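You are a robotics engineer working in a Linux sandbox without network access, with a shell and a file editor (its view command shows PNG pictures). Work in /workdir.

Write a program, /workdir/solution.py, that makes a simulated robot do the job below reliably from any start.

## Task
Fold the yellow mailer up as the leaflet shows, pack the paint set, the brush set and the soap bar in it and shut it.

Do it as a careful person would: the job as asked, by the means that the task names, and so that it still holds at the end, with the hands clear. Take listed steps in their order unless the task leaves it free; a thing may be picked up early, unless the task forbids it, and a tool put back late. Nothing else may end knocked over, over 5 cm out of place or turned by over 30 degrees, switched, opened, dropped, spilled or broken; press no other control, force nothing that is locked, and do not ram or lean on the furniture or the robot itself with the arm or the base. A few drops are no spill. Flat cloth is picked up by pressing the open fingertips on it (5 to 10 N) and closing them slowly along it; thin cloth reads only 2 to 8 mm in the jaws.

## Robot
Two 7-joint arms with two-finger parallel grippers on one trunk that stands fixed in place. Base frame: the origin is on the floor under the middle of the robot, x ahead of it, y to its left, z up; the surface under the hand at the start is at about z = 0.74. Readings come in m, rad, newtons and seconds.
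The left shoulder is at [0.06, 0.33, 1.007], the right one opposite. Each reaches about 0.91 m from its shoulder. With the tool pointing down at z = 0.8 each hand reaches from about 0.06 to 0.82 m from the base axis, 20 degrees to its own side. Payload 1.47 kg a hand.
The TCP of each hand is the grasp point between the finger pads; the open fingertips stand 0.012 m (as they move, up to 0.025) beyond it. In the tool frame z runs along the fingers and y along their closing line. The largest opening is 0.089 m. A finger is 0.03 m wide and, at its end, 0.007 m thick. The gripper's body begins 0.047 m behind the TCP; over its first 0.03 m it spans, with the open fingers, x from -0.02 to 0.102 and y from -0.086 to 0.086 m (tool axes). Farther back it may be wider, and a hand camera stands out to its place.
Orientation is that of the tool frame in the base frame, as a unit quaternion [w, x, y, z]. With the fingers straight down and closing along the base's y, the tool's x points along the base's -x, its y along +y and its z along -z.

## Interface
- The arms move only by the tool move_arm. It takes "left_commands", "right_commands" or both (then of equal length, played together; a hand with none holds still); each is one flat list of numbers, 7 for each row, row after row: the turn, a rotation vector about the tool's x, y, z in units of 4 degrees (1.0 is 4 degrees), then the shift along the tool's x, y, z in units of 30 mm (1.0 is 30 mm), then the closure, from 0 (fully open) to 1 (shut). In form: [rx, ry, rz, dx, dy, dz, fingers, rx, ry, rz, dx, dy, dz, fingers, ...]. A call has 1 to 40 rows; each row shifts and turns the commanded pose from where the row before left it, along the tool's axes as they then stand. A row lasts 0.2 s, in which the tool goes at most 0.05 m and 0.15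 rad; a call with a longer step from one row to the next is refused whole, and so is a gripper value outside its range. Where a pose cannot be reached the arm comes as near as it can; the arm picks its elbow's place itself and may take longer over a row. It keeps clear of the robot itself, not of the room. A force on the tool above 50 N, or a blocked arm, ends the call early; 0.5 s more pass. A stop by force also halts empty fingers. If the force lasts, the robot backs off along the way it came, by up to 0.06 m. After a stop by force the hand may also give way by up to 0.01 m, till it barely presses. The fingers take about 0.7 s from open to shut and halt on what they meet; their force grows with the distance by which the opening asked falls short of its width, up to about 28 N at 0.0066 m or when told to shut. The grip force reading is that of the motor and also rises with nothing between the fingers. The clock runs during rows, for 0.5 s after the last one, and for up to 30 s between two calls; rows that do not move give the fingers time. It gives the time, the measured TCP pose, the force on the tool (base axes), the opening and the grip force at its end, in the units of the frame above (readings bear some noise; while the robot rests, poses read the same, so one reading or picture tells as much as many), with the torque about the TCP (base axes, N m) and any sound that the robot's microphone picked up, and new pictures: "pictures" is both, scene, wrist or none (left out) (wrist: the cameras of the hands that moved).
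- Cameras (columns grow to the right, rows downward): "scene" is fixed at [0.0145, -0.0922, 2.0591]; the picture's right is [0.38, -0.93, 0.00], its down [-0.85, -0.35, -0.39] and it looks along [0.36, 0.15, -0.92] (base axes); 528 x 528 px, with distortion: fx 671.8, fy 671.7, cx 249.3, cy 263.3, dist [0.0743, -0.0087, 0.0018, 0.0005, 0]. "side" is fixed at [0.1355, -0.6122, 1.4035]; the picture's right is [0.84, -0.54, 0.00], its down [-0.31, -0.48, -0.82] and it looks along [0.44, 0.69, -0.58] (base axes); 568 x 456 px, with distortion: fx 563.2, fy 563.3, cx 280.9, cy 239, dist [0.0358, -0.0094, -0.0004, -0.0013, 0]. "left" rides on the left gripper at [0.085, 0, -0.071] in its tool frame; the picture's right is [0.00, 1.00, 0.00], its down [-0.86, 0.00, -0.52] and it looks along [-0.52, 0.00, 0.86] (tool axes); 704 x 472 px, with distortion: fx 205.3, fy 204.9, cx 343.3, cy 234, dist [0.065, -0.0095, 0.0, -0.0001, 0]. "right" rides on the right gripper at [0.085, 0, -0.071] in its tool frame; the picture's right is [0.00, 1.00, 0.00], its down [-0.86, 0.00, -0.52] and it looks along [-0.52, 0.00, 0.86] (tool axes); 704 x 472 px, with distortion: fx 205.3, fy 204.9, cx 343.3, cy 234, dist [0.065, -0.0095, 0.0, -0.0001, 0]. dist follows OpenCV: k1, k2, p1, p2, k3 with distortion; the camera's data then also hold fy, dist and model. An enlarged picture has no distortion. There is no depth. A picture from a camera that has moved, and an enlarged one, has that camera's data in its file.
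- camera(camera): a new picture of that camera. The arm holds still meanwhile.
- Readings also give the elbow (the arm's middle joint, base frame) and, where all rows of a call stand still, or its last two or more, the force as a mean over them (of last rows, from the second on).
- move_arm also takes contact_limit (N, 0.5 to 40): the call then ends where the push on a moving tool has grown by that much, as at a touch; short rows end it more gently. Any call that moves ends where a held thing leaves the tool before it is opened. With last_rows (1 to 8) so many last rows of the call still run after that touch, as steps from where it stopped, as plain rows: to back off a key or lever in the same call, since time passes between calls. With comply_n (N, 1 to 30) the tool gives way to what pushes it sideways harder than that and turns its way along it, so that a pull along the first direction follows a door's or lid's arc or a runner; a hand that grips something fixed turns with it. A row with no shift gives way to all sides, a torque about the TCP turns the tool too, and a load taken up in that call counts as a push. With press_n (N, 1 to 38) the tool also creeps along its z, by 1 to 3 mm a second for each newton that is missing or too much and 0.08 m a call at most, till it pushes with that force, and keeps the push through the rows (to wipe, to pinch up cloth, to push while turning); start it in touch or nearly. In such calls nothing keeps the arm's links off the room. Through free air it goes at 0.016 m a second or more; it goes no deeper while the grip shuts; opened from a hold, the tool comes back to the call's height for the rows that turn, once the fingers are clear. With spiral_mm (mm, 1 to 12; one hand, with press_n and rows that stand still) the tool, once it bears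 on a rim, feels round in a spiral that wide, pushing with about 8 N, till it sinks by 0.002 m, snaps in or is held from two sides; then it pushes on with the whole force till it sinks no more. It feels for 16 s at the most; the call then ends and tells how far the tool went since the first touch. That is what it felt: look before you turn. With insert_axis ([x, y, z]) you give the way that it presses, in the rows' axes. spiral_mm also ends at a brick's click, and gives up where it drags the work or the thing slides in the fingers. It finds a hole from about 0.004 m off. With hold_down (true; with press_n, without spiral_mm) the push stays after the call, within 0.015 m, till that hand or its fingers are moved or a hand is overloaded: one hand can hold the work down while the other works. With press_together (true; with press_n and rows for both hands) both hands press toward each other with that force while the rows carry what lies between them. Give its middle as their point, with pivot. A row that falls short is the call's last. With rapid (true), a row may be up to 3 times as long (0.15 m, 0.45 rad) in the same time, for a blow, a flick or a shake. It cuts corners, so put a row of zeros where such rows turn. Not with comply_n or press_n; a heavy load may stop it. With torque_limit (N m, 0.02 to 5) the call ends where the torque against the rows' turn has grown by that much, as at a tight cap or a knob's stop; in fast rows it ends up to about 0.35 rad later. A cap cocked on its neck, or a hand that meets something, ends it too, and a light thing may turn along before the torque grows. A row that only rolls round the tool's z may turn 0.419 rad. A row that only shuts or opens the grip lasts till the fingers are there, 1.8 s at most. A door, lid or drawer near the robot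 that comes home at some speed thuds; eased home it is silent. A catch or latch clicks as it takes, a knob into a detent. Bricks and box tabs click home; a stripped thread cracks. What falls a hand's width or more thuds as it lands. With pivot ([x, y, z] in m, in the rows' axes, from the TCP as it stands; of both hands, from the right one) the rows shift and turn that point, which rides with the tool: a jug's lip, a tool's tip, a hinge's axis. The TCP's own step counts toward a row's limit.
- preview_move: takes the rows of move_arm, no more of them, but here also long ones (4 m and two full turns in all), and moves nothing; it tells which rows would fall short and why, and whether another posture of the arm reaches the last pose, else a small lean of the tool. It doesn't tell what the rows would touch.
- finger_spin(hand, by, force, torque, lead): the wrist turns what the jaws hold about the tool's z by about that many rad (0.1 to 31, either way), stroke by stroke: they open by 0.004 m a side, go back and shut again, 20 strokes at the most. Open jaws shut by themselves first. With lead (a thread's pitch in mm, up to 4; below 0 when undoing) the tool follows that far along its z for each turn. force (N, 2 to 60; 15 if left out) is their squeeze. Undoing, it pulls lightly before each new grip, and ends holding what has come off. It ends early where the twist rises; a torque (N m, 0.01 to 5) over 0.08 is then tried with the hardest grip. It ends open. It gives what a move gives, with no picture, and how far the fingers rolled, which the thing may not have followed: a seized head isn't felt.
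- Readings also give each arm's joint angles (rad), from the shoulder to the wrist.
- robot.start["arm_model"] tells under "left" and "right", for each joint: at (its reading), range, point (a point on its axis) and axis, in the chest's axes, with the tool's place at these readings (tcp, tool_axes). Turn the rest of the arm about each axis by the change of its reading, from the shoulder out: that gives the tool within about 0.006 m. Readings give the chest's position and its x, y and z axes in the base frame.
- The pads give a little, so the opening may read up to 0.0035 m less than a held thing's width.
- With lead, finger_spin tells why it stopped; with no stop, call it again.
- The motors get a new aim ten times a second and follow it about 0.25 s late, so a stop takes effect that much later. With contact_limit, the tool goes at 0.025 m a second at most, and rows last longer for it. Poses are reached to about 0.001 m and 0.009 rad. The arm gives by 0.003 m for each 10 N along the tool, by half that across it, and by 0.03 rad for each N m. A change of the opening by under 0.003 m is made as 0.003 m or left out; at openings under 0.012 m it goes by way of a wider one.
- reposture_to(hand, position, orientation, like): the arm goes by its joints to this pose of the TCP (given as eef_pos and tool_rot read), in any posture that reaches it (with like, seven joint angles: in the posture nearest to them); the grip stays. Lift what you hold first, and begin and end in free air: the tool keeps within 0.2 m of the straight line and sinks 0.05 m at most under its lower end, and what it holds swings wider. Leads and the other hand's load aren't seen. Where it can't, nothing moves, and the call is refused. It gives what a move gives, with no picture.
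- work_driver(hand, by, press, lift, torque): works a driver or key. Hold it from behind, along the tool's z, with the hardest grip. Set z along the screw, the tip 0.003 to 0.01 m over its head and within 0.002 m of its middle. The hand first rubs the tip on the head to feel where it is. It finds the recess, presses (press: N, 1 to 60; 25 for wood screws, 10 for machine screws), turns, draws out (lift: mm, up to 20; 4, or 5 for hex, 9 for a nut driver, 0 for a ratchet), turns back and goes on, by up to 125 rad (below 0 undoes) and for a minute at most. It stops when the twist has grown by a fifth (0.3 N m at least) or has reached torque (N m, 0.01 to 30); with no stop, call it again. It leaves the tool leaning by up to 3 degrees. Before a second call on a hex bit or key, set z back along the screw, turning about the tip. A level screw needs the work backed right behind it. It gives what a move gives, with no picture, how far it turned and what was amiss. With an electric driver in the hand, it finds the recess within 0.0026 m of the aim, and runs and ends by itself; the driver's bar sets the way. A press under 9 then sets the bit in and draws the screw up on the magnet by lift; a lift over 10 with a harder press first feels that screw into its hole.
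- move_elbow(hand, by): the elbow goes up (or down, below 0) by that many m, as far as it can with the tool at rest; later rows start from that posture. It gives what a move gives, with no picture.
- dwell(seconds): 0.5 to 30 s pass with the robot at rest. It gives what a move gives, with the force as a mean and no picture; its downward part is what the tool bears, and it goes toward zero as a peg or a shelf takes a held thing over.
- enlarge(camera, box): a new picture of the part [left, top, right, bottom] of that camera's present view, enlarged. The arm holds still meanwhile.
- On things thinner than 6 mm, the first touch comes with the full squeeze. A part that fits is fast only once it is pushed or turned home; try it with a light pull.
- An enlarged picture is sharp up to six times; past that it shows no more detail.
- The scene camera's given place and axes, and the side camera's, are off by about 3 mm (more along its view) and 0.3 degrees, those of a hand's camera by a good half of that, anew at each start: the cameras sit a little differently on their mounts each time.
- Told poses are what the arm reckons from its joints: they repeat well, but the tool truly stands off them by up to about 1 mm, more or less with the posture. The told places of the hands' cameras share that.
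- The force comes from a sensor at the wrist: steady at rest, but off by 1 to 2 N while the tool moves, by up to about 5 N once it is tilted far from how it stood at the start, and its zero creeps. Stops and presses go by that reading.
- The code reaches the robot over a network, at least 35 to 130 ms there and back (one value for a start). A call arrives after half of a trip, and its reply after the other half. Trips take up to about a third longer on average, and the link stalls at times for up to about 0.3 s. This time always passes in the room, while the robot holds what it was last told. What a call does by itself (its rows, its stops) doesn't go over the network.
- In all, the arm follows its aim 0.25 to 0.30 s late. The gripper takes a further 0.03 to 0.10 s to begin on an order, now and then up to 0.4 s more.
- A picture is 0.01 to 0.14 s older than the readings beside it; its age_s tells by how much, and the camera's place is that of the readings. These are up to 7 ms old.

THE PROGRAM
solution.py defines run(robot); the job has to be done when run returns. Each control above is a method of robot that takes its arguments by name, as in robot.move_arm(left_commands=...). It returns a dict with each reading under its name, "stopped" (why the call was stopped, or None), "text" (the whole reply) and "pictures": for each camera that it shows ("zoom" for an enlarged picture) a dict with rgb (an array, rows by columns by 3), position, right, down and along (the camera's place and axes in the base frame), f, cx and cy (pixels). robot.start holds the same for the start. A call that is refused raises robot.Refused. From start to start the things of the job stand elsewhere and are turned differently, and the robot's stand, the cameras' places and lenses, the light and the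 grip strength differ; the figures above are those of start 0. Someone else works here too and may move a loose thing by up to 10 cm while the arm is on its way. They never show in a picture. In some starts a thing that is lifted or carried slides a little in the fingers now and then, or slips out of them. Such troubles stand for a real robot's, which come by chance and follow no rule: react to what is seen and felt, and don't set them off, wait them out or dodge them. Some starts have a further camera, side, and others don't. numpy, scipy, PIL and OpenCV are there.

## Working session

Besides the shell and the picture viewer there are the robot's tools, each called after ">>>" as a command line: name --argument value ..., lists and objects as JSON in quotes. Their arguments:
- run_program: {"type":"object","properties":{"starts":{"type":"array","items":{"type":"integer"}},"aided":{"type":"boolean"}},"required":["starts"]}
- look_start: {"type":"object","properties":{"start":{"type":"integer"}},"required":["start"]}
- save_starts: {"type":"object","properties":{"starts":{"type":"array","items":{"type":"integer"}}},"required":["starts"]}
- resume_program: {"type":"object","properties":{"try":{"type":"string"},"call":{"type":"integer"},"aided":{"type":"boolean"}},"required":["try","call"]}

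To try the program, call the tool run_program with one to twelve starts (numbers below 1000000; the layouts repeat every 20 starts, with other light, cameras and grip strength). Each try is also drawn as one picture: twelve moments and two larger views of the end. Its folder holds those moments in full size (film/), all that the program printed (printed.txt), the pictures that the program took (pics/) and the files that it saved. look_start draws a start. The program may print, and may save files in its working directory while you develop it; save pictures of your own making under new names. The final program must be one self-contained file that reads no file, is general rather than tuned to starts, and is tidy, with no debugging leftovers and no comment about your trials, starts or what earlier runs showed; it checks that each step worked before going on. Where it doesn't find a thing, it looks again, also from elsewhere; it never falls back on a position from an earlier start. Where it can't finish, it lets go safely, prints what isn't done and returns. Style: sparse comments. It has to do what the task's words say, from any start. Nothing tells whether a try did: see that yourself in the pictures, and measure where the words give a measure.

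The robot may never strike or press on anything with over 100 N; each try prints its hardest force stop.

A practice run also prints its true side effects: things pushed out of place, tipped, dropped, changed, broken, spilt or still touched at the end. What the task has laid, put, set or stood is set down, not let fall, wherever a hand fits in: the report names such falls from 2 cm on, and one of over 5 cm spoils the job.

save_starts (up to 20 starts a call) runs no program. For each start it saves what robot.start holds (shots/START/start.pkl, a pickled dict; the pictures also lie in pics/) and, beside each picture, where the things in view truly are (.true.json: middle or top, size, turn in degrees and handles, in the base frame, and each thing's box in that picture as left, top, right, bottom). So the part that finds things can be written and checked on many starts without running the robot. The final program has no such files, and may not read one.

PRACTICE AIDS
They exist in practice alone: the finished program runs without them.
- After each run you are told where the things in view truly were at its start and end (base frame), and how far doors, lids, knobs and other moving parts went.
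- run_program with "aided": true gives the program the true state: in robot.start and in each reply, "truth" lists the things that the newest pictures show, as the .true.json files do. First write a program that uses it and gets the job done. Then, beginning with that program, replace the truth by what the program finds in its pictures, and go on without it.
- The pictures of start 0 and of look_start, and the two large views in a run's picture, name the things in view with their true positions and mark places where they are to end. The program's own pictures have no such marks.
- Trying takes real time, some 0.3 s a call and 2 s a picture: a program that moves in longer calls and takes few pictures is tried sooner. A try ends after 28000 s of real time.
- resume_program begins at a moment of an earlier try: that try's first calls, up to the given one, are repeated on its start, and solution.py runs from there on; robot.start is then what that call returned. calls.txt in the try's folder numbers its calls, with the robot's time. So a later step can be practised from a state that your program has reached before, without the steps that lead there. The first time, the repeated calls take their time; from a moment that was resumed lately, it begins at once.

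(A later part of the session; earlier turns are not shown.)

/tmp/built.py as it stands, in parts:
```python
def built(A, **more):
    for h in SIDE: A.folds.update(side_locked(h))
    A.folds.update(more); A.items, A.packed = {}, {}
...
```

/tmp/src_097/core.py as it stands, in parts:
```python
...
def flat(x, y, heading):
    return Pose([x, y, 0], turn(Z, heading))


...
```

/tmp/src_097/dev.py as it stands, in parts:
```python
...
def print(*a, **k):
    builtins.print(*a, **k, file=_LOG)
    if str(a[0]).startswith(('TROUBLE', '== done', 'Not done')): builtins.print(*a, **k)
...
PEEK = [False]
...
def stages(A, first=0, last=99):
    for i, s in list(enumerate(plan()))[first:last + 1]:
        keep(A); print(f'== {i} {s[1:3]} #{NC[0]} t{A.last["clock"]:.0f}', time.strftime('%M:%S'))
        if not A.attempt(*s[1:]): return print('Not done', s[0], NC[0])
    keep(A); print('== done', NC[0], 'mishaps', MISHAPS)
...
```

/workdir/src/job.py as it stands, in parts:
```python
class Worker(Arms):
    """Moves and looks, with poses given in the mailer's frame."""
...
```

```bash
cd /workdir && cat src/job.py
```

```text
class Worker(Arms):
    """Moves and looks, with poses given in the mailer's frame."""

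    def __init__(self, robot):
        super().__init__(robot)
        self.sight = Sight()
        self.box, self.loose, self.views = None, {}, []
        self.folds = dict.fromkeys(self.sight.mailer.panels, 0)

    def shoot(self, names=CAMERAS):
        return [self.sight.view(name, self.call("camera", camera=name)["pictures"][name]) for name in names]

    def expect(self, folds, spread=12):
        self.folds.update(folds)
        self.loose.update(dict.fromkeys(folds, spread))

    def look(self, options=({},)):
        """Finds the mailer; the options are other ways in which it may be folded."""
        self.views = self.shoot()
        loose = {**self.loose, **{name: 8 for folds in options for name in folds}}
        found = self.sight.follow(self.views, self.box, [{**self.folds, **folds} for folds in options], loose)
        need(found, "the mailer isn't seen as it should be")
        (self.box, self.folds), self.loose = found, {}

    def look_around(self, options=({},)):
        """Finds the mailer with the hands parked or, failing that, from above it."""
        with suppress(Trouble):
            return self.look(options)
        for hand, side in SIDE.items():
            self.travel(hand, Pose([480, 190 * side, HIGH + 30], aim(-Z, side * Y), OPEN))
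        self.look(options)
        for hand in SIDE:
            self.park(hand)

    def move(self, hand, path, **how):
        path = path if isinstance(path, list) else [path]
        return self.go(**{hand: [self.box @ p for p in path]}, **how)

    def approach(self, hand, pose, by=25, height=HIGH, speed=60):
        self.travel(hand, (self.box @ pose).back(by), height)
        self.move(hand, pose, speed=speed)

    def hover(self, hand, pose, height=HIGH):
        """Goes to a pose near the loose mailer and makes sure that it still stands there."""
        for _ in range(4):
            before = self.box
            self.travel(hand, before @ pose, height)
            self.look()
            if apart(before, self.box) < 15:
                return self.move(hand, pose)
        raise Trouble("the mailer keeps moving")

    def pinch(self, hand, pose, what):
        self.move(hand, pose.opened(0), rest=4)
        need(1.5 < self.gap(hand) < 5, f"the {what} isn't in the {hand} hand")
        self.holding.add(hand)

    def leave(self, hand, by=60, gap=None):
        self.holding.discard(hand)
        if gap is not None:
            self.go(**{hand: self.aimed[hand].opened(gap)}, rest=1)
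        self.go(**{hand: self.aimed[hand].back(by)}, speed=120)

    def park(self, hand):
        self.travel(hand, resting(hand))
        if np.abs(np.subtract(self.last[hand + "_joint angles"], REST)).max() > 0.5:
            self.unwind(hand)

    def press(self, hand, force, pull=None):
        """Presses down; with pull, it also draws toward the robot with that force."""
        for _ in range(4):
            felt = self.force(hand)
            missing = vec(0 if pull is None else pull - felt[0], 0, max(0, force - felt[2]))
            if np.linalg.norm(missing) > 3:
                self.go(**{hand: self.aimed[hand].moved(-missing / (2, 2, 2.8))}, speed=20, rest=1)

    def let_go(self):
        """Frees the hands after a mishap: what is carried is set down, and the hand that holds the mailer down leaves last."""
        for hand in sorted(SIDE, key=lambda hand: (self.force(hand)[2] > 6, hand in self.holding, self.aimed[hand].p[2])):
            carrying = self.holding == {hand} and self.gap(hand) > 1.5 and self.last[hand + "_grip_force"] > 4
            self.holding.discard(hand)
            drop = self.aimed[hand].p[2] - (0 if self.gap(hand) > 20 else 40)
            with suppress(Trouble):
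                if carrying and drop > 0:
                    self.go(**{hand: self.aimed[hand].moved(-Z * drop)}, speed=25, options={"contact_limit": 4})
                if self.aimed[hand].p[2] < HIGH - 20:
                    self.leave(hand, 80, min(OPEN, self.gap(hand) + 16) if self.gap(hand) > 1 else None)
        for hand in SIDE:
            with suppress(Trouble):
                self.park(hand)

    def attempt(self, step, arguments, options):
        """Does a step; after a mishap it looks at what has become of the mailer and tries again."""
        for tries in range(7):
            try:
                if tries:
                    self.expect({name: angle for name, angle in self.folds.items() if angle > 10}, 8)
                    self.look_around([{}] + options)
                getattr(self, step)(*arguments)
                return True
            except Trouble as trouble:
                print(f"{step.replace('_', ' ')}: {trouble}")
                self.let_go()
        return False


class Packer(Worker):
    """Finds the table and the things to pack, and carries them."""

    def survey(self):
        first = [self.sight.view(name, self.robot.start["pictures"][name]) for name in CAMERAS]
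        found = self.sight.follow(first, None, [self.folds], {})
        self.box = found[0] if found else None
        for hand in SIDE:
            self.park(hand)
        self.look_around()
        self.sight.correct(first, self.sight.drift)
        views = self.views + first
        self.edge = self.sight.front_edge(views)
        need(self.edge, "the table's edge isn't seen")
        self.ground = grid((550, 0), (450, 750), 5)
        bare = np.any([view.above(view.table, self.ground) for view in views], 0) & (self.ground[..., 0] > self.edge)
        self.bare = cv2.medianBlur(bare.astype(np.uint8), 5) > 0
        self.brink = flat(max(self.edge + 82, 323), 0, 0)
        self.bench = flat(np.clip(520, self.edge + 95, self.edge + 300), 0, 0)
        self.midway = flat(min(self.bench.p[0], self.edge + 135), 0, 0)
        self.items, self.packed = {name: self.sight.item(views, name) for name in ITEMS}, {}
        for name in ITEMS:
            self.items[name] = self.items[name] or self.seek(name)

    def inside(self, place):
        return (np.abs(self.box.inverse() @ place.p)[:2] < (62, 93)).all()

    def hemmed(self, place):
        """Whether a thing lies so close beside the upright mailer that the open hand would push it."""
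        return self.folds["back"] > 45 and not self.inside(place) and (np.abs(self.box.inverse() @ place.p)[:2] < (140, 200)).all()

    def check_items(self):
        """Takes the items' places from the last look; one that lies outside the mailer counts as not packed."""
        for name in ITEMS:
            seen = self.sight.item(self.views, name)
            if seen and (name in self.items or not self.inside(seen)):
                self.items[name] = seen

    def find(self, views, name, near=None):
        """An item's place: on the table, in the mailer, or on another item."""
        seen = self.sight.item(views, name, near.p[:2], (200, 200)) if near else self.sight.item(views, name)
        newest = {view.name: view for view in self.views + views}.values()
        loose = {other: place for other, place in self.items.items() if place and other != name}
        if not seen and near and not self.inside(near):
            seen = self.sight.piled(views, name, near.p * (1, 1, 0), loose)
        if not seen or self.inside(seen):
            packed = {other: self.box @ place for other, place in self.packed.items() if other != name}
            seen = self.sight.piled(newest, name, self.box @ (Z * slot(name, "left").p), packed) or seen
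        for place in loose.values():
            seen = seen or self.sight.piled(newest, name, place.p * (1, 1, 0), loose)
        return seen

    def seek(self, name):
        self.views = self.shoot()
        spot = self.find(self.views, name)
        lookouts = [Pose([x, y, HIGH], aim(-Z, X), OPEN) for x, y in ((420, 400), (420, -400), (600, 300), (600, -300))]
        if self.folds["back"] > 45:
            lookouts.insert(0, self.box @ Pose([-15, 10, 100], aim(-Z, -X), 60))
        for pose in lookouts:
            if spot is None:
                hand = "left" if pose.p[1] > -200 else "right"
                self.travel(hand, pose)
                spot = self.find(self.shoot(["scene", hand]), name)
                self.park(hand)
        need(spot, f"the {name} isn't seen")
        return spot

    def patch(self, *shapes):
        """The cells of the table's map that lie within the hulls of some sets of points."""
        cells = np.zeros(self.bare.shape, np.uint8)
        for points in shapes:
            corners = np.rint((points - self.ground[0, 0])[:, 1::-1] / 5).astype(np.int32)
            cv2.fillConvexPoly(cells, cv2.convexHull(corners), 1)
        return cells > 0

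    def footprint(self, name, margin):
        half = vec(*ITEMS[name][:2], 0) / 2 + margin
        return self.patch(self.items[name] @ (half * [(1, 1, 0), (1, -1, 0), (-1, -1, 0), (-1, 1, 0)]))

    def work_area(self, dragging):
        shapes = [[(place.p[0] + u, v, 0) for place in (self.midway, self.bench) for u in (-130, 190) for v in (-335, 335)]]
        if dragging:
            places = [between(self.box, self.brink, t) for t in np.linspace(0, 1, 8)] + [self.midway]
            shapes += [place @ (self.sight.mailer.points * 1.05) for place in places]
        return self.patch(*map(np.array, shapes))

    def item_grip(self, name):
        """The hand for an item, the item's frame with x toward the camera, the grip in it and a sideways lean."""
        spot, (_, width, height) = self.items[name], ITEMS[name]
        hand = "left" if spot.p[1] > 0 else "right"
        gap = width + (13 if self.inside(spot) else 24)
        choices = []
        for place in (spot, spot @ flat(0, 0, 180)):
            twist = abs(wrap(place.heading - bearing(spot.p - SHOULDER[hand])))
            camera = place @ (X * 110)
            crowded = camera[0] > self.edge + 470 and abs(camera[1]) < 400 or self.inside(spot) and camera[0] > self.box.p[0] + 30
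            for pitch in range(-30, 31, 5):
                for roll in range(-8, 9, 4):
                    tip = max(height - 9, 3 + 16 * sin(abs(pitch)) + 45 * sin(abs(roll)))
                    grip, lean = Pose(Z * tip, turn(Y, pitch) @ aim(-Z, X), gap), about(Z * tip, X, roll)
                    if np.linalg.norm(wrist_from_shoulder(hand, place @ lean @ grip)) < REACH:
                        cost = abs(pitch) + 3 * abs(roll) + twist / 100 + 500 * (twist > 160) + 100 * crowded
                        choices.append((cost, len(choices), place, grip, lean))
        need(choices, f"the {name} is out of reach")
        return hand, *min(choices)[2:]

    def take(self, name):
        """Lifts an item a little; returns the hand and its grip in the item's frame."""
        width = ITEMS[name][1]
        for _ in range(6):
            hand, place, grip, lean = self.item_grip(name)
            self.reach(hand, (self.on_top(name) if self.hemmed(place) else place @ lean @ grip).back(70))
            seen = self.find(self.shoot([hand]), name, place)
            if seen is None:
                self.park(hand)
                self.items[name] = self.seek(name)
                continue
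            self.items[name] = seen
            if np.linalg.norm(seen.p - place.p) > 25 or abs(wrap(seen.heading - place.heading, 180)) > 15:
                continue
            if self.hemmed(place):
                u, v, _ = self.box.inverse() @ seen.p
                self.drag_item(hand, name, vec(min(0, -10 - u) * (abs(v) > 110), np.copysign(245, v) - v, 0))
                continue
            if self.inside(seen) and (np.abs(self.box.inverse() @ seen.p - slot(name, hand).p)[:2] > (18, 9)).any():
                self.centre(hand, name)
                continue
            pose = Pose(seen.p, turn(Z, place.heading + wrap(seen.heading - place.heading, 180))) @ lean @ grip
            self.go(**{hand: pose.back(28)}, speed=70)
            self.go(**{hand: pose}, speed=25, options={"contact_limit": 8})
            self.go(**{hand: self.aimed[hand].opened(width - 3)}, rest=4)
            self.go(**{hand: self.aimed[hand].moved(Z * 30)}, speed=80, rest=1)
            if self.carries(hand, name):
                self.holding.add(hand)
                return hand, grip.opened(width - 3)
            self.note("missed", hand)
            self.leave(hand, 60, grip.gap)
        raise Trouble(f"the {name} couldn't be picked up")

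    def reach(self, hand, pose):
        """Goes to a pose over an item; over the mailer the hand comes down in front of the lid."""
        if self.inside(pose) and not self.inside(self.aimed[hand]):
            self.travel(hand, Pose(self.box @ vec(-25, 0, 110), pose.R, pose.gap))
        self.travel(hand, pose, 0 if self.inside(pose) else HIGH)

    def on_top(self, name):
        return Pose(self.items[name].p + Z * 12, self.box.R @ aim(-Z, -X), 0)

    def drag_item(self, hand, name, way):
        """Drags an item by its top; the way is given in the mailer's axes."""
        way = self.box.R @ way
        self.go(**{hand: self.on_top(name).back(30)}, speed=70, rest=2)
        self.go(**{hand: self.on_top(name)}, speed=25, options={"contact_limit": 3})
        pressed = self.aimed[hand].back(-1)
        self.go(**{hand: [pressed, pressed.moved(way)]}, speed=25, rest=1)
        self.note("item dragged", hand)
        self.leave(hand, 70)
        self.items[name] = self.items[name].moved(way)

    def centre(self, hand, name):
        """Brings an item that has fallen into the mailer to where the jaws fit round it."""
        holder = OTHER[hand]
        self.approach(holder, rim_hold(SIDE[holder]), 30, speed=25)
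        self.press(holder, 16)
        self.go(**{hand: self.on_top(name).back(65)}, rest=2)
        self.drag_item(hand, name, (slot(name, hand).p - self.box.inverse() @ self.items[name].p) * (1, 1, 0))
        self.leave(holder, 40)
        self.park(holder)

    def carries(self, hand, name):
        return abs(self.gap(hand) - ITEMS[name][1]) < 2 and self.last[hand + "_grip_force"] > 4

    def set_down(self, hand, name, pose):
        self.go(**{hand: pose.moved(Z * 12)}, speed=80)
        for force in (3, 6):
            self.go(**{hand: pose.moved(-Z * 3)}, speed=12, options={"contact_limit": force})
            need(self.carries(hand, name), f"the {name} has left the hand")
            if self.pose(hand).p[2] < pose.p[2] + 4:
                break
        need(self.pose(hand).p[2] < pose.p[2] + 9, f"the {name} doesn't go all the way down")
        self.note("down " + name, hand)
        self.leave(hand, 30, ITEMS[name][1] + 6)

    def handy(self, hand):
        """The cells of the table's map on a hand's side that it reaches with ease."""
        away = np.linalg.norm((self.ground - SHOULDER[hand])[..., :2], axis=2)
        return (np.abs(away - 450) < 150) & (self.ground[..., 1] * SIDE[hand] > 0)

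    def carry(self, hand, name, goal):
        """Carries an item low over the table, by a point that keeps it from passing over the others."""
< truncated lines 299-422 >
...{hand: self.aimed[hand].moved(Z * 60) for hand in SIDE}, speed=120)

    def bring_to_edge(self):
        """Brings the blank's front wall over the table's edge; the left hand ends up holding the blank down."""
        for _ in range(14):
            self.clear(True)
            if not self.at_brink():
                self.drag()
                for hand in SIDE:
                    self.park(hand)
                if not self.at_brink():
                    continue
            self.hover("left", blank_hold().moved(Z * 40))
            self.move("left", blank_hold().moved(Z * 6), speed=80)
            self.move("left", blank_hold().moved(-Z * 3.5), speed=25, rest=1)
            self.press("left", 18, 2)
            self.look()
            if self.at_brink(4):
                return
            self.leave("left", 40)
        raise Trouble("the mailer can't be brought to the table's edge")

    def scoop_front(self):
        self.bring_to_edge()
        self.approach("right", scoop(0, -9), 40, 200, 80)
        self.move("right", scoop(0, 2), speed=25)
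        self.move("right", [scoop(a, 2 if a <= 30 else 1) for a in steps(0, 65, 5)], speed=40)
        self.note("scooped", *SIDE)
        self.move("right", [front_grip(65, -42, gap=8), front_grip(65, -42)], speed=30, rest=2)
        self.leave("left", 40)
        self.pinch("right", front_grip(65, -42), "front wall")
        self.park("left")

    def raise_front(self):
        angle = max(65, self.folds["front"])
        if angle > 65:
            self.take_front("right", angle, self.box, 0)
        else:
            self.scoop_front()
        self.box = (self.midway if self.midway.p[0] < 450 else self.brink).moved(Z * 1.5)
        self.move("right", front_grip(angle, -42), speed=80)
        self.move("right", [front_grip(a, -42) for a in steps(angle, 136, 7)], speed=80)
        self.dwell(25)
        self.move("right", [front_grip(a, -42) for a in steps(136, 80, 7)], speed=80)
        self.expect({"front": 80}, 3)
        self.look()

    def raise_back(self):
        if "right" not in self.holding:
            if self.folds["back"] > 68:
                return
            self.take_front("right", 80, self.midway, 0)
        grip = self.box.inverse() @ self.aimed["right"]
        carry = lambda a: self.box @ hung(a) @ about(FRONT, Y, -0.3 * a) @ grip
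        self.go(right=[carry(a) for a in steps(0, 36, 4)], speed=120)
        self.approach("left", hung(36) @ back_grip(0, 50), 90, speed=80)
        self.pinch("left", hung(36) @ back_grip(0), "back wall")
        down = steps(36, 0, 3)
        self.go(right=[carry(a) for a in down], left=[self.box @ hung(a) @ back_grip(78 * (1 - a / 36)) for a in down], speed=100)
        self.leave("right", 60, 30)
        self.travel("right", self.box @ Pose([-60, -300, 200], aim(-Z, -Y)), 200)
        self.park("right")
        self.move("left", [pitched((a - 78) * 0.2) @ back_grip(a) for a in steps(78, 136, 6)], speed=100)
        self.dwell(25)
        self.move("left", [pitched(max(0, a - 90) * 0.25) @ back_grip(a) for a in steps(136, 88, 6)], speed=100)
        self.leave("left", 100, 40)
        self.park("left")
        self.expect({"front": 80, "back": 78})
        self.look()
        need(self.folds["back"] > 68, "the back wall doesn't stay up")

    def take_front(self, hand, angle, place, lean=12):
        """Takes the mailer by its front wall and slides it to a place."""
        side = SIDE[hand]
        grip = front_grip(angle, 42 * side, lean=lean, gap=40, side=side)
        self.hover(hand, grip.back(60))
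        self.move(hand, grip, speed=120)
        self.pinch(hand, grip, "front wall")
        self.box = place
        self.move(hand, grip.opened(0), speed=80)

    def fold_ears(self, hand):
        side, holder = SIDE[hand], OTHER[hand]
        self.clear()
        self.take_front(holder, 84, self.bench)
        for end, most in ((1, 157), (-1, 150)):
            self.approach(hand, ear_push(side, end, -20).moved(X * end * 7), 60, HIGH if end > 0 else 100, 100)
            self.move(hand, [ear_push(side, end, a) for a in steps(-20, most, 12)], speed=70, rest=10)
            eased = ear_push(side, end, most - 30)
            self.move(hand, [eased, eased.back(70)], speed=100)
        self.park(hand)
        self.leave(holder, 60, 30)
        self.park(holder)
        self.expect({hand + " front ear": 83, hand + " back ear": 83, "front": 80, "back": 73}, 10)
        self.look()
        need(min(self.folds[f"{hand} {end} ear"] for end in ("front", "back")) > 68, f"the {hand} ears don't stay in")

    def crease_side(self, far):
        """Rolls the mailer onto a side flap, so that the flap stays off the table afterwards."""
        hand, side = OTHER[far], SIDE[far]
        self.take_front(hand, np.clip(self.folds["front"], 84, 88), self.bench)
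        grip = self.box.inverse() @ self.aimed[hand]
        rolls = [about(vec(0, 93 * side, 0), -side * X, a).moved(-side * Y * a * 1.7) @ grip for a in np.linspace(0, 60, 9)]
        self.move(hand, rolls[1:], speed=120, rest=5)
        self.move(hand, rolls[-2:1:-1], speed=120)
        self.move(hand, grip, speed=25, options={"contact_limit": 12})
        self.leave(hand, 60, 30)
        self.expect({far + " outer": 27})

    def roll(self, hand, start, end):
        """Swings the inner wall on; where it snags, it is eased back and tried again."""
        for _ in range(3):
            if not self.move(hand, [side_roll(SIDE[hand], a) for a in steps(start, end, 5)], speed=40, options={"contact_limit": 11}):
                return
            self.move(hand, side_roll(SIDE[hand], start), speed=40)
        raise Trouble(f"the {hand} inner wall is stuck")

    def press_ears(self, hand):
        """Pressing on the far ears holds the mailer and pulls the front and back walls upright."""
        self.travel(hand, self.box @ ear_press(SIDE[hand], 0).moved(Z * 5), 90)
        self.move(hand, [ear_press(SIDE[hand], t) for t in np.linspace(0, 1, 6)], speed=15, rest=1)
        need(self.force(hand)[2] > 2, f"the {hand} ears aren't held down")

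    def lock_tabs(self, hand):
        """Swings the inner wall's tabs over their slots; rocking the eased jaws works them in."""
        side = SIDE[hand]
        self.move(hand, [side_pinch(side, *s) for s in ((29, -4), (25, -2), (21, -1), (17, 0), (13, 0), (8, 0), (0, 0))], rest=3)
        self.note("pinched", hand, OTHER[hand])
        rocking = [side_jaws(side, (-7, height), lean, 14) for height, lean in ((8, -6), (8, -6), (5, -11), (5, -11), (5, -11), (3, -3))]
        for _ in range(4 if self.gap(hand) < 14 else 0):
            caught = self.clicks
            self.move(hand, rocking, spin=4, rest=1)
            self.note("swept", hand, OTHER[hand])
            if caught:
                break

    def raise_side(self, hand):
        """Brings a side wall upright, with its inner wall level over the mailer."""
        side, holder = SIDE[hand], OTHER[hand]
        rolled = self.folds[hand + " top"] + self.folds[hand + " inner"] > 55
        bare_ears = self.folds[holder + " inner"] < 45
        self.clear()
        if self.folds[hand + " outer"] < 15:
            self.crease_side(hand)
        elif apart(self.box, self.bench) > 15:
            self.take_front(holder, np.clip(self.folds["front"], 84, 88), self.bench)
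            self.leave(holder, 60, 30)
        self.hover(holder, floor_hold(-side).back(80), 100)
        if rolled and bare_ears:
            self.press_ears(holder)
        else:
            self.move(holder, floor_hold(-side).back(10), speed=80)
            self.move(holder, floor_hold(-side), speed=25)
            self.press(holder, 18)
        if rolled:
            path = [side_catch(side, out) for out in (60, 0)]
        else:
            path = [side_raise(side, 10).moved(side * Y * 30)] + [side_raise(side, a) for a in range(10, 91, 10)]
        self.go(**{hand: self.aimed[hand].opened(path[0].gap)})
        self.reposture(hand, self.box @ path[0].moved(Z * 150 + side * Y * 30), [-1.6, 1.3, 1.2, 2.45, -0.7, 0.7, -2.9])
        self.move(hand, path[0].moved(Z * 25))
        self.move(hand, path, speed=70)
        self.move(hand, [side_roll(side, a) for a in steps(60 if rolled else 0, 85, 10)], speed=40)
        self.note("rolled", hand, holder)
        if bare_ears and not rolled:
            self.press_ears(holder)

    def roll_side(self, hand):
        side, holder = SIDE[hand], OTHER[hand]
        self.raise_side(hand)
        firm = eased = self.aimed[holder]
        if self.folds[holder + " inner"] < 45:
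            # The near ears must be right down while the wall's top folds, but the end walls mustn't pinch it afterwards.
            firm, eased = firm.moved(-Z * 9), firm.moved(-Z)
        self.note("held", hand, holder)
        self.roll(hand, 85, 115)
        self.note("half", hand, holder)
        self.go(**{holder: firm}, speed=15, rest=1)
        self.roll(hand, 115, 155)
        self.clicks = 0
        # Where the tabs don't catch, the mailer is set free to centre itself in the jaws.
        for lift in (0, 20, 0, 20):
            self.move(hand, side_pinch(side, 33, -5), speed=25)
            self.note("low", hand, holder)
            self.go(**{holder: eased.moved(Z * lift)}, speed=20)
            self.lock_tabs(hand)
            if self.clicks:
                break
        self.move(hand, side_pinch(side, 32, 0, 12).moved(side * Y * 8), speed=30)
        self.leave(hand, 70)
        self.leave(holder, 70)
        if not self.clicks:
            self.check_side(hand)
        self.move(hand, [Pose([-4, 89 * side, z], DOWN, 0) for z in (82, 80, 78, 76, 66)], speed=30)
        self.press(hand, 27)
        self.note("seated", hand)
        need(self.clicks or self.pose(hand).p[2] < 66.4, f"the {hand} wall's tabs aren't in their slots")
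        self.leave(hand, 50)
        self.park(holder)
        self.park(hand)
        self.check_side(hand)

    def check_side(self, hand):
        self.expect({name: angle for name, angle in self.folds.items() if "ear" in name}, 5)
        self.look([side_locked(hand), side_sprung(hand)])
        need(self.folds[hand + " outer"] > 80, f"the {hand} wall has sprung open")

    def fold_wings(self):
        lid = self.folds["lid"]
        grips = {hand: wing_grip(side, self.folds[hand + " wing"], lid, 50) for hand, side in SIDE.items()}
        self.travel("right", self.box @ grips["right"].back(70))
        self.hover("left", grips["left"].back(70))
        self.move("right", grips["right"].back(70))
        self.go(**{hand: self.box @ grip for hand, grip in grips.items()}, speed=70)
        self.go(**{hand: self.aimed[hand].opened(0) for hand in SIDE}, rest=4)
        need(all(1.5 < self.gap(hand) < 5 for hand in SIDE), "the lid's wings aren't in the hands")
        states = lambda wing: [(wing + (94 - wing) * t, lid) for t in steps(0, 1, 0.085)] + [(94, a) for a in steps(lid, 62, 5)]
        self.go(**{hand: [self.box @ wing_grip(side, *s) for s in states(self.folds[hand + " wing"])] for hand, side in SIDE.items()}, speed=80)
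        self.dwell(20)
        self.go(**{hand: self.aimed[hand].opened(16) for hand in SIDE}, rest=1)
        self.go(**{hand: self.aimed[hand].back(50) for hand in SIDE}, speed=80)
        for hand in SIDE:
            self.park(hand)
        self.expect({"lid": 40, "left wing": 87, "right wing": 87})
        self.look()
        need(min(self.folds[hand + " wing"] for hand in SIDE) > 75, "the lid's wings aren't in the mailer")

    def reopen_lid(self):
        """Lifts the lid by a tuck flap that has stayed outside."""
        lid, fold = self.folds["lid"], self.folds["tuck"]
        self.approach("left", tuck_lift(lid, fold, 24), 70)
        self.pinch("left", tuck_lift(lid, fold), "tuck flap")
        self.move("left", [tuck_lift(a, fold) for a in steps(lid, 38, 6)], speed=60)
        self.note("lifted", "left")
        self.leave("left", 60, 30)
        self.park("left")
        self.expect({"lid": 44})
        self.look()
        need(self.folds["lid"] < 56, "the lid doesn't open again")

    def crease_tuck(self):
        """The lid is bent further down, too: if it sprang back, its wings would come to sit on the side walls."""
        state = vec(self.folds["lid"], self.folds["tuck"])
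        self.approach("left", tuck_grip(*state, 70), 70, speed=100)
        self.pinch("left", tuck_grip(*state), "tuck flap")
        for goal, seconds in (((45, 87), 12), ((68 if state[0] < 42 else 45, 52), 6), ((43, 52), 1)):
            self.move("left", [tuck_grip(*(state + (goal - state) * t)) for t in steps(0, 1, 0.1)], speed=80)
            self.dwell(seconds)
            self.note("crease", "left")
            state = vec(*goal)
        self.leave("left", 60, 30)
        self.park("left")
        self.expect({"lid": 41, "tuck": 51})
        self.look()
        need(self.folds["tuck"] > 35, "the tuck flap isn't creased")

    def insert_tuck(self):
        if self.folds["lid"] > 56:
            self.reopen_lid()
        self.crease_tuck()
        self.travel("left", self.box @ tuck_reach(15))
        self.move("left", [tuck_reach(a) for a in steps(15, 44, 8)], speed=60)
        self.note("down", "left")
        self.move("left", [tuck_jaws(44, a) for a in steps(55, 120, 5)], speed=40)
        self.note("tuck", "left")
        start = 44
        for inward, force in ((1, 9), (3, 13), (5, 20)):
            path = [tuck_in(a).moved(X * inward) for a in steps(start, 74, 2.5)]
            if not self.move("left", path, speed=30, options={"contact_limit": force}):
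                self.note("in", "left")
                return
            self.note("blocked", "left")
            start = 52
            self.move("left", tuck_in(start).moved(X * inward), speed=30)
        raise Trouble("the tuck flap doesn't go in")

    def shut_lid(self):
        self.hover("right", rim_hold(-1).back(30))
        self.move("right", rim_hold(-1), speed=25)
        self.press("right", 20, 2)
        if self.folds["tuck"] < 75:
            self.insert_tuck()
        else:
            self.travel("left", self.box @ lid_push(60))
        self.move("left", [lid_push(a) for a in np.linspace(80, 93, 4)], speed=30, rest=1, options={"contact_limit": 16})
        self.note("shut", "left")
        need(self.pose("left").p[2] < 61.5, "the lid doesn't go all the way down")
        self.dwell(20)
        for hand in SIDE:
            self.leave(hand, 40)
        self.park("right")
        # From behind, the lid's front edge shows against the table if it is ajar.
        self.travel("left", self.box @ Pose([40, 150, 150], aim(-Z, X), OPEN), 170)
        self.expect({"lid": 90, "tuck": 89, "left wing": 89, "right wing": 89}, 8)
        self.look([{}, {"lid": 80, "tuck": 97}, {"lid": 60, "tuck": 60}, {"lid": 70, "tuck": 38}])
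        self.park("left")
        need(self.folds["lid"] > 86 and self.folds["tuck"] > 75, "the lid doesn't stay shut")
```

```bash
cd /workdir && cat src/main.py src/dev.py && tail -25 solution.py && cat mk && tail -30 runs/099_start86/log.txt
```

```text
def plan():
    """The steps: what each one does, its method and arguments, and the folds that a mishap in it may leave."""
    yield "find the mailer and the things to pack", "survey", (), []
    yield "raise the front wall", "raise_front", (), [{"front": a} for a in (0, 45, 80)]
    yield "raise the back wall", "raise_back", (), [{"back": a} for a in (0, 40, 78)]
    for hand in ("left", "right"):
        ears = [{hand + " back ear": back, hand + " front ear": front} for back, front in ((0, 0), (45, 0), (83, 0), (83, 45), (83, 83))]
        yield f"fold the {hand} ears in", "fold_ears", (hand,), ears
    for hand in ("right", "left"):
        walls = [side_wall(hand, *angles) for angles in ((0, 0, 0), (27, 0, 0), (50, 20, 20), (50, 54, 17))]
        yield f"roll the {hand} wall over and lock it", "roll_side", (hand,), walls + [side_sprung(hand), side_locked(hand)]
    for name in ITEMS:
        yield f"pack the {name}", "pack", (name,), []
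    wings = [{"lid": lid, "left wing": wing, "right wing": wing} for lid, wing in ((0, 0), (0, 45), (30, 50), (40, 87))]
    yield "fold the lid's wings in", "fold_wings", (), wings
    yield "tuck the lid in", "shut_lid", (), [{"lid": lid, "tuck": tuck} for lid, tuck in ((40, 0), (41, 51), (60, 60), (70, 38), (80, 98), (90, 89))]


def run(robot):
    folder = Folder(robot)
    todo = list(plan())
    while todo and folder.attempt(*todo[0][1:]):
        todo.pop(0)
    print("Not done: " + "; ".join(step[0] for step in todo) if todo else "The mailer is packed and shut.")


import pickle, time, builtins
_LOG = open('log.txt', 'w', buffering=1)
def print(*a, **k):
    builtins.print(*a, **k, file=_LOG)
    if str(a[0]).startswith(('TROUBLE', '== done', 'Not done')): builtins.print(*a, **k)
np.set_printoptions(precision=1, suppress=True, linewidth=200)
JOINTS = [False]; HI = np.array([3.054, 2.06, 3.054, 3.16, 3.054, 3.1, 3.054]); LO = -np.array([3.054, 2.02, 3.054, 0.05, 3.054, 1.66, 3.054])
VERB = [False]; NC = [0]; TR = {}; NOW = {}; BASE = [0]
def _log(s, hands, stopped):
    for h in hands:
        m = s.pose(h); a = s.aimed[h]; e = m.tcp() - a.tcp(); ea = np.degrees(Rotation.from_matrix(a.R.T @ m.R).magnitude())
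        for l in s.last['text'].split('\n'):
            if l.startswith(h + ' hand') and 'stopped' not in l: print(f' #{NC[0]}', l[:190], np.array(s.last[h + '_joint angles']))
        q = np.array(s.last[h + '_joint angles']); near = (np.minimum(q - LO, HI - q) < 0.2).any()
        if near or JOINTS[0]: print(f' #{NC[0]} {h[0]} q', np.array2string(q, precision=2))
        if VERB[0] or stopped and 'as much as' not in stopped or np.linalg.norm(e) > 12 and s.force(h)[2] < 25 or ea > 4:
            print(f" #{NC[0]} t{s.last['clock']:.0f} {h[0]} {m.p} e{e} a{ea:.1f} F{s.force(h)} g{s.gap(h):.1f} {(stopped or '')[:110]}")
Arms.log = _log
_call = Arms.call
def _c(s, name, **kw):
    r = _call(s, name, **kw); NC[0] += 1; _take(r)
    if name == 'reposture_to' and (JOINTS[0] or kw['like'] == REST): print(f' #{NC[0]} reposture', kw['hand'], np.array(r[kw['hand'] + '_joint angles']))
    for l in r.get('text', '').split('\n'):
        if re.search('sound|click|thud|crack|heard', l): print(f' #{NC[0]} SOUND', l[:150])
    return r
def _take(r):
    for t in r.get('truth') or []:
        n = t['name'].replace('yellow mailer ', ''); TR[n] = t
        if 'now' in t: NOW[n] = t['now']
Arms.call = _c
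def _name(n): return n.replace(' wall', '').replace('lid wing', 'wing').replace(' flap', '')
def _sh(n): return ''.join(w[0] for w in n.split()) if ' ' in n else n
def _truth():
    if 'yellow mailer' not in TR: return None
    m = TR['yellow mailer']; return flat(m['centre'][0] * 1e3, m['centre'][1] * 1e3, m['yaw'] + 90)
def _angles(folds=None):
    return ' '.join(f"{_sh(_name(n))}:{a:.0f}" + (f"/{folds.get(_name(n), 0):.0f}" if folds and abs(folds.get(_name(n), 0) - a) > 3 else '') for n, a in sorted(NOW.items()) if (abs(a) > 2 and abs(a - 90) > 2.5) or folds and abs(folds.get(_name(n), 0) - a) > 3)
_look = Worker.look
def _l(s, *a, **k):
    NOW.clear(); TR.pop('yellow mailer', None); before = (s.box, dict(s.folds), dict(s.loose), s.sight.drift.copy(), s.sight.trust.copy())
    try: return _look(s, *a, **k)
    finally:
        t = _truth(); b = s.box or flat(0, 0, 0)
        pickle.dump(dict(pictures={v.name: v.picture for v in s.views}, box=before[0] and (before[0].p, before[0].heading), folds=before[1], loose=before[2], drift=before[3], trust=before[4], cloth=s.sight.cloth,
                         truth=t and (t.p, t.heading), now={_name(n): a for n, a in NOW.items()}), open(f'look_{NC[0]:03d}.pkl', 'wb'))
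        print(f'  look #{NC[0]} {s.sight.share:.2f} {vec(*b.p[:2], b.heading)}', *([] if t is None else ['err', vec(*(b.p - t.p)[:2], wrap(b.heading - t.heading)), 'tilt %d' % TR['yellow mailer']['tilt'] if TR['yellow mailer']['tilt'] else '', _angles(s.folds)]))
Worker.look = _l
PEEK = [False]
def _tab(hand):
    N = {_name(n): a for n, a in NOW.items()}
    if not all(f'{hand} {p}' in N for p in ('outer', 'top', 'inner')): return ''
    a = np.cumsum([N[f'{hand} {p}'] for p in ('outer', 'top', 'inner')]); L = vec(63, 7, 63.8)
    return f'TAB v{93 + L @ cos(a):.1f} z{1.3 + L @ sin(a):.1f}'
def _note(s, tag, *hands):
    more = []
    if PEEK[0] is True or PEEK[0] and tag in PEEK[0]:
        NOW.clear(); s.call('camera', camera='scene')
        for h in hands: s.call('camera', camera=h)
        t = _truth(); more = [t and vec(*t.p[:2], t.heading), ' '.join(f"{_sh(_name(n))}:{a:.1f}" for n, a in sorted(NOW.items()) if abs(a) > 2 and (NOW.get('lid', 0) < 15 or re.search('lid|tuck', n))), _tab(hands[0]) if hands else '']; keep(s)
    print('  ', tag, f'#{NC[0]}', *[f"{h[0]} {(s.box.inverse() @ s.pose(h)).p} g{s.gap(h):.1f} F{s.force(h)}" for h in (SIDE if more else hands)], *more)
Arms.note = _note
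def _pack(v):
    if isinstance(v, Pose): return ('Pose', v.p, v.R, v.gap)
    return {k: _pack(x) for k, x in v.items()} if isinstance(v, dict) else v
def _unpack(v):
    if isinstance(v, tuple) and len(v) == 4 and isinstance(v[0], str): return Pose(*v[1:])
    return {k: _unpack(x) for k, x in v.items()} if isinstance(v, dict) else v
def keep(A):
    d = {k: _pack(v) for k, v in vars(A).items() if k not in ('robot', 'last', 'sight', 'views')}
    pickle.dump((d, A.sight.drift, A.sight.trust, A.sight.cloth), open(f'state_{NC[0]:03d}.pkl', 'wb'))
def restore(A, run, call, fix=lambda A: vars(A).setdefault("packed", {})):
    import glob
    d, A.sight.drift, A.sight.trust, A.sight.cloth = pickle.load(open(glob.glob(f'/workdir/runs/{run}*/state_{call:03d}.pkl')[0], 'rb'))
    vars(A).update({k: _unpack(v) for k, v in d.items()}); NC[0] = call; fix(A)
def stages(A, first=0, last=99):
    for i, s in list(enumerate(plan()))[first:last + 1]:
        keep(A); print(f'== {i} {s[1:3]} #{NC[0]} t{A.last["clock"]:.0f}', time.strftime('%M:%S'))
        if not A.attempt(*s[1:]): return print('Not done', s[0], NC[0])
    keep(A); print('== done', NC[0], 'mishaps', MISHAPS)
MISHAPS = []
_let = Worker.let_go
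def _lg(s):
    import sys
    e = sys.exc_info()[1]; MISHAPS.append(f'#{NC[0]} {str(e)[:50]}'); print('  MISHAP', f'#{NC[0]}', *[f'{h[0]} {s.pose(h).p} g{s.gap(h):.1f} F{s.force(h)} {np.array(s.last[h + "_joint angles"])}' for h in SIDE])
    NOW.clear(); s.shoot(); print('   truly', _angles(), *[f"{n} {vec(*TR[n]['centre']) * 1e3 - Z * 740}" for n in ITEMS if n in TR]); keep(s)
    _let(s)
Worker.let_go = _lg
def preview(A, hand, poses):
    t = [A.aimed[hand]] + poses
    r = A.robot.preview_move(**{hand + '_commands': [x for a, b in zip(t, t[1:]) for x in A.row(a, b)]})
    return r['text'] if isinstance(r, dict) else str(r)
def run(robot):
    A = Folder(robot)
    try: trial(A)
    except (Trouble, robot.Refused) as e:
        print('TROUBLE', f'#{NC[0]}', e, *[np.array(A.last[h + '_joint angles']) for h in SIDE]); NOW.clear(); A.shoot(); print(_angles())
    if many: A.move("left", lid_push(80), speed=30); P('open')
    A.move("left", [lid_push(a) for a in np.linspace(80, 93, 4)], speed=30, rest=1); P('shut')
def walls(A, tag, *cams):
    NOW.clear(); TR.clear(); A.shoot(); N = {_name(n): a for n, a in NOW.items()}; t = _truth() or A.box
    w = [(TR[n]['centre'][0] * 1e3 - t.p[0] - 61.5) for n in ('left lid wing', 'right lid wing') if n in TR]
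    print('  ', tag, *[f"{h[0]} aim{(A.box.inverse() @ A.aimed[h]).p} at{(A.box.inverse() @ A.pose(h)).p} g{A.gap(h):.1f} F{A.force(h)}" for h in cams], 'back~%.1f' % (90 - np.mean(w) / 2.16) if w else '',
          *[f'{_sh(k)}:{N[k]:.1f}' for k in N if re.search('^front|^back|ear|(%s) (top|inner|outer)' % (cams[-1] if cams else 'x'), k)], vec(*t.p[:2], t.heading))
def trial(A):
    built(A); A.box = flat(525, 0, 0); A.look(); A.look()
    stages(A, 10, 10)
    PEEK[0] = {'tuck', 'in', 'blocked', 'shut'}
    global lid_push, tuck_in, need
    real, real_in, real_need = lid_push, tuck_in, need
    lid_push = lambda a: real(min(a, 88)); tuck_in = lambda a: real_in(a).moved(-X * 9 * (a > 50))
    need = lambda c, m: real_need(c or 'all the way' in m, m)
    let = Worker.let_go
    def lg(s):
        global lid_push, tuck_in, need
        lid_push, tuck_in, need = real, real_in, real_need; let(s)
    Worker.let_go = lg
    look = Worker.look
    def lk(s, *a):
        look(s, *a); print('     seen', {k: round(s.folds[k], 1) for k in ('lid', 'tuck', 'back')}, 'wing z', TR.get('left lid wing', {}).get('centre'))
    Worker.look = lk
    stages(A, 11, 11)
#!/bin/bash
cd /workdir; cat src/core.py src/fold.py src/sight.py src/job.py src/main.py src/dev.py - > solution.py; python3 -m py_compile solution.py
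  look #6 0.94 [524.2  -2.5   0.1] err [ 2.2 -0.5  0.1]  li:86/90 lt:93 ri:86/90 rt:93
== 10 ('fold_wings', ()) #6 t755 46:36
  look #11 0.95 [524.3  -1.3   0.2] err [2.3 0.7 0.2]  li:86/90 lt:93 ri:86/90 rt:93
 #16 l q [ 1.46  0.3  -0.59  2.55 -2.11  0.94  3.  ]
 #16 r q [ 1.45  0.29 -0.59  2.56 -2.14  0.95  3.  ]
 #18 l q [ 1.46  0.3  -0.58  2.55 -2.11  0.95  3.  ]
 #18 r q [ 1.45  0.3  -0.59  2.56 -2.13  0.95  3.01]
 #19 l q [ 1.53  0.16 -0.53  2.67 -1.99  1.04  2.92]
 #19 r q [ 1.52  0.14 -0.53  2.68 -2.01  1.05  2.93]
 #21 reposture left [ 0.1 -0.3 -0.5  2.3  0.4  1.4  1.1]
 #23 reposture right [ 0.1 -0.3 -0.5  2.3  0.4  1.4  1.1]
  look #26 0.90 [526.9  -0.8   0.4] err [ 0.9  0.2 -0.6]  li:86/90 lw:86 lt:93 lid:37/40 ri:86/90 rw:86 rt:93
== done 26 mishaps []
== 11 ('shut_lid', ()) #26 t816 47:53
  look #30 0.90 [526.3  -2.3   0.9] err [ 0.3 -1.3 -0.1]  li:86/90 lw:86 lt:93 lid:37 ri:86/90 rw:86 rt:93
     seen {'lid': np.float64(39.5), 'tuck': np.float64(-0.6), 'back': np.float64(90.3)} wing z [0.529, 0.082, 0.838]
 #35 t825 r [ 527.5 -106.3   60.8] e[ 5.3 -0.1 11.4] a0.9 F[-0.9 -0.7 17.3] g89.1 
 #36 t826 r [ 526.5 -106.1   60.6] e[ 5.7  0.1 12.1] a1.0 F[-0.2 -0.5 17.3] g89.7 
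   crease #41 l [-47.1  60.1 127.8] g3.2 F[-2.4  0.9  1.8]
   crease #43 l [-77.8  60.1  93.6] g2.9 F[-0.8  0.7  0.8]
   crease #45 l [-52.2  60.3 148.8] g3.2 F[ 0.1  1.  -0.2]
  look #51 0.90 [527.1  -2.3   0.4] err [ 1.1 -1.3 -0.6]  li:86/90 lt:93 lid:43 ri:86/90 rt:93 tuck:50
     seen {'lid': np.float64(42.8), 'tuck': np.float64(49.3), 'back': np.float64(90.7)} wing z [0.527, 0.082, 0.833]
   down #53 l [-28.8  47.9 136.7] g66.3 F[0.2 0.1 0.2]
   tuck #56 l [-17.6  47.5 121.3] g39.1 F[-3.7  1.   1.9] r [  -1.7 -103.5   60.3] g89.7 F[-0.9  0.1 17.1] [526.  -1.   1.] lw:87.9 lid:47.2 rw:88.0 tuck:115.8 TAB v85.3 z0.2
   in #59 l [-46.4  47.6  82.8] g38.4 F[0.3 0.4 1.7] r [  -1.5 -103.2   60.4] g89.7 F[-1.   0.7 16.9] [526.  -1.   1.] lw:88.6 lid:72.8 rw:88.8 tuck:101.8 TAB v85.3 z0.2
   shut #62 l [-57.2  47.9  65. ] g66.3 F[0.  0.9 2.2] r [  -1.5 -103.1   60.4] g89.7 F[-0.7  1.  16.8] [526.  -1.   1.] lw:88.9 lid:86.1 rw:89.0 tuck:93.3 TAB v85.3 z0.2
  look #70 0.96 [526.7  -1.    0.1] err [ 0.7  0.  -0.9]  li:86/90 lt:93 lid:86 ri:86/90 rt:93/90 tuck:93/97
     seen {'lid': np.float64(86.0), 'tuck': np.float64(97.0), 'back': np.float64(91.0)} wing z [0.523, 0.081, 0.784]
== done 71 mishaps []
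```

```bash
cd /workdir && (cat /tmp/built.py; cat <<'E'
def trial(A):
    built(A); A.box = flat(525, 0, 0); A.look(); A.look()
    stages(A, 10, 10)
    PEEK[0] = {'tuck', 'in', 'blocked', 'shut'}
    look = Worker.look
    def lk(s, *a):
        look(s, *a); print('     seen', {k: round(s.folds[k], 1) for k in ('lid', 'tuck', 'back')}, 'wing z', TR.get('left lid wing', {}).get('centre'))
    Worker.look = lk
    stages(A, 11, 11)
E
) | ./mk && cat /tmp/built.py
```

```text
def built(A, **more):
    for h in SIDE: A.folds.update(side_locked(h))
    A.folds.update(more); A.items, A.packed = {}, {}
def peek(A, tag, *hands):
    NOW.clear(); A.call('camera', camera='scene')
    for h in hands: A.call('camera', camera=h)
    t = _truth(); N = {_name(n): a for n, a in NOW.items()}
    print('  ', tag, f'#{NC[0]}', *[f"{h[0]} {(A.box.inverse() @ A.pose(h)).p} g{A.gap(h):.1f} F{A.force(h)}" for h in SIDE], t and vec(*t.p[:2], t.heading), *[f'{k}:{N[k]:.1f}' for k in ('lid', 'tuck', 'back', 'front', 'left wing', 'right wing') if k in N])
def old_reach(lid):
    tip = lambda a: tuck_frame(a, 55) @ vec(38, 0, 0)
    return tuck_jaws(55, 55).moved(tip(lid) - tip(55))
def tucktest(A, dx=0, dz=0, many=True):
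    built(A, lid=32, **{'left wing': 86, 'right wing': 86})
    A.box = flat(525, 0, 0); P = lambda tag: peek(A, tag, 'left', 'right'); P('start'); t = _truth()
    A.aimed['right'] = t @ rim_hold(-1).moved(vec(-5, 0, -12))
    A.box = t.moved(vec(dx, 0, dz))
    A.travel("left", A.box @ tuck_reach(15), 0)
    A.move("left", [tuck_reach(a) for a in steps(15, 44, 8)], speed=60); P('down')
    for a, b in ((55, 80), (80, 100), (100, 120)) if many else ((55, 120),):
        A.move("left", [tuck_jaws(44, x) for x in steps(a, b, 5)], speed=40); P(f'tuck{b}')
    for a, b in ((44, 59), (59, 64), (64, 69), (69, 74)) if many else ((44, 74),):
        A.move("left", [tuck_in(x) for x in steps(a, b, 2.5)], speed=30); P(f'lid{b}')
    if many: A.move("left", lid_push(80), speed=30); P('open')
    A.move("left", [lid_push(a) for a in np.linspace(80, 93, 4)], speed=30, rest=1); P('shut')
def walls(A, tag, *cams):
    NOW.clear(); TR.clear(); A.shoot(); N = {_name(n): a for n, a in NOW.items()}; t = _truth() or A.box
    w = [(TR[n]['centre'][0] * 1e3 - t.p[0] - 61.5) for n in ('left lid wing', 'right lid wing') if n in TR]
    print('  ', tag, *[f"{h[0]} aim{(A.box.inverse() @ A.aimed[h]).p} at{(A.box.inverse() @ A.pose(h)).p} g{A.gap(h):.1f} F{A.force(h)}" for h in cams], 'back~%.1f' % (90 - np.mean(w) / 2.16) if w else '',
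          *[f'{_sh(k)}:{N[k]:.1f}' for k in N if re.search('^front|^back|ear|(%s) (top|inner|outer)' % (cams[-1] if cams else 'x'), k)], vec(*t.p[:2], t.heading))
```

>>> resume_program --try "079_start86" --call 396 --aided true

```text
start 86: the program ran to its end; ended at 924 s after 71 calls; force stops 0; side effects: none; picture: runs/100_start86/film.png
truly, at the start (base frame, m): yellow mailer middle [0.494, -0.164, 0.741], turned 3.0 degrees; paint set middle [0.519, 0.212, 0.749], turned 34.0 degrees; yellow mailer inside top [0.494, -0.16, 0.743], turned 3.0 degrees; brush set middle [0.481, -0.538, 0.748], turned -144.0 degrees; soap bar middle [0.384, 0.183, 0.749], turned -144.0 degrees; yellow mailer tuck flap middle [0.48, 0.108, 0.741], turned to -0.0 degrees (shut 90.0, open 0.0); yellow mailer lid middle [0.484, 0.02, 0.741], turned to -0.0 degrees (shut 90.0, open 0.0); yellow mailer left lid wing middle [0.379, 0.016, 0.741], turned to 0.0 degrees (shut 90.0, open 0.0); yellow mailer right lid wing middle [0.59, 0.027, 0.741], turned to 0.0 degrees (shut 90.0, open 0.0); yellow mailer front wall middle [0.499, -0.256, 0.741], turned to 0.0 degrees (shut 90.0, open 0.0); yellow mailer left front ear middle [0.382, -0.262, 0.741], turned to -0.0 degrees (shut 90.0, open 0.0); yellow mailer back wall middle [0.489, -0.071, 0.741], turned to -0.0 degrees (shut 90.0, open 0.0); yellow mailer left back ear middle [0.372, -0.078, 0.741], turned to 0.0 degrees (shut 90.0, open 0.0); yellow mailer right front ear middle [0.616, -0.249, 0.741], turned to -0.0 degrees (shut 90.0, open 0.0); yellow mailer right back ear middle [0.606, -0.066, 0.741], turned to 0.0 degrees (shut 90.0, open 0.0); yellow mailer left outer wall middle [0.369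, -0.17, 0.741], turned to -0.0 degrees (shut 90.0, open 0.0)
truly, at the end (base frame, m): yellow mailer middle [0.527, -0.001, 0.741], turned -89.0 degrees; paint set middle [0.526, 0.019, 0.752], turned -179.0 degrees; brush set middle [0.514, 0.0, 0.769], turned 91.0 degrees; yellow mailer right wall top middle [0.528, -0.091, 0.804], turned to 93.0 degrees (shut 90.0, open 0.0); yellow mailer left wall top middle [0.525, 0.089, 0.804], turned to 92.9 degrees (shut 90.0, open 0.0); yellow mailer right outer wall middle [0.529, -0.094, 0.773], turned to 89.6 degrees (shut 90.0, open 0.0); yellow mailer left outer wall middle [0.525, 0.093, 0.773], turned to 89.6 degrees (shut 90.0, open 0.0); yellow mailer right lid wing middle [0.529, -0.083, 0.779], turned to 89.0 degrees (shut 90.0, open 0.0); yellow mailer right inner wall middle [0.528, -0.087, 0.773], turned to 86.3 degrees (shut 90.0, open 0.0); yellow mailer left lid wing middle [0.526, 0.081, 0.779], turned to 89.0 degrees (shut 90.0, open 0.0); yellow mailer left inner wall middle [0.525, 0.085, 0.773], turned to 86.5 degrees (shut 90.0, open 0.0)
truly, parts that move: yellow mailer tuck flap turns from 90 (shut) to 0 (open) degrees: -0 at the start, -0.1 to 116.4 on the way, 88.6 at the end; yellow mailer lid turns from 90 (shut) to 0 (open) degrees: -0 at the start, -0.7 to 91 on the way, 91 at the end; yellow mailer left lid wing turns from 90 (shut) to 0 (open) degrees: 0 at the start, -0.9 to 93.4 on the way, 89 at the end; yellow mailer right lid wing turns from 90 (shut) to 0 (open) degrees: 0 at the start, 0 to 93.8 on the way, 89 at the end; yellow mailer front wall turns from 90 (shut) to 0 (open) degrees: 0 at the start, 0 to 89.5 on the way, 89.2 at the end; yellow mailer left front ear turns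 from 90 (shut) to 0 (open) degrees: -0 at the start, -0 to 89.5 on the way, 89.5 at the end; yellow mailer back wall turns from 90 (shut) to 0 (open) degrees: -0 at the start, -0 to 91.2 on the way, 91.2 at the end; yellow mailer left back ear turns from 90 (shut) to 0 (open) degrees: 0 at the start, 0 to 89.6 on the way, 89.6 at the end
== done 26 mishaps []
== done 71 mishaps []
```

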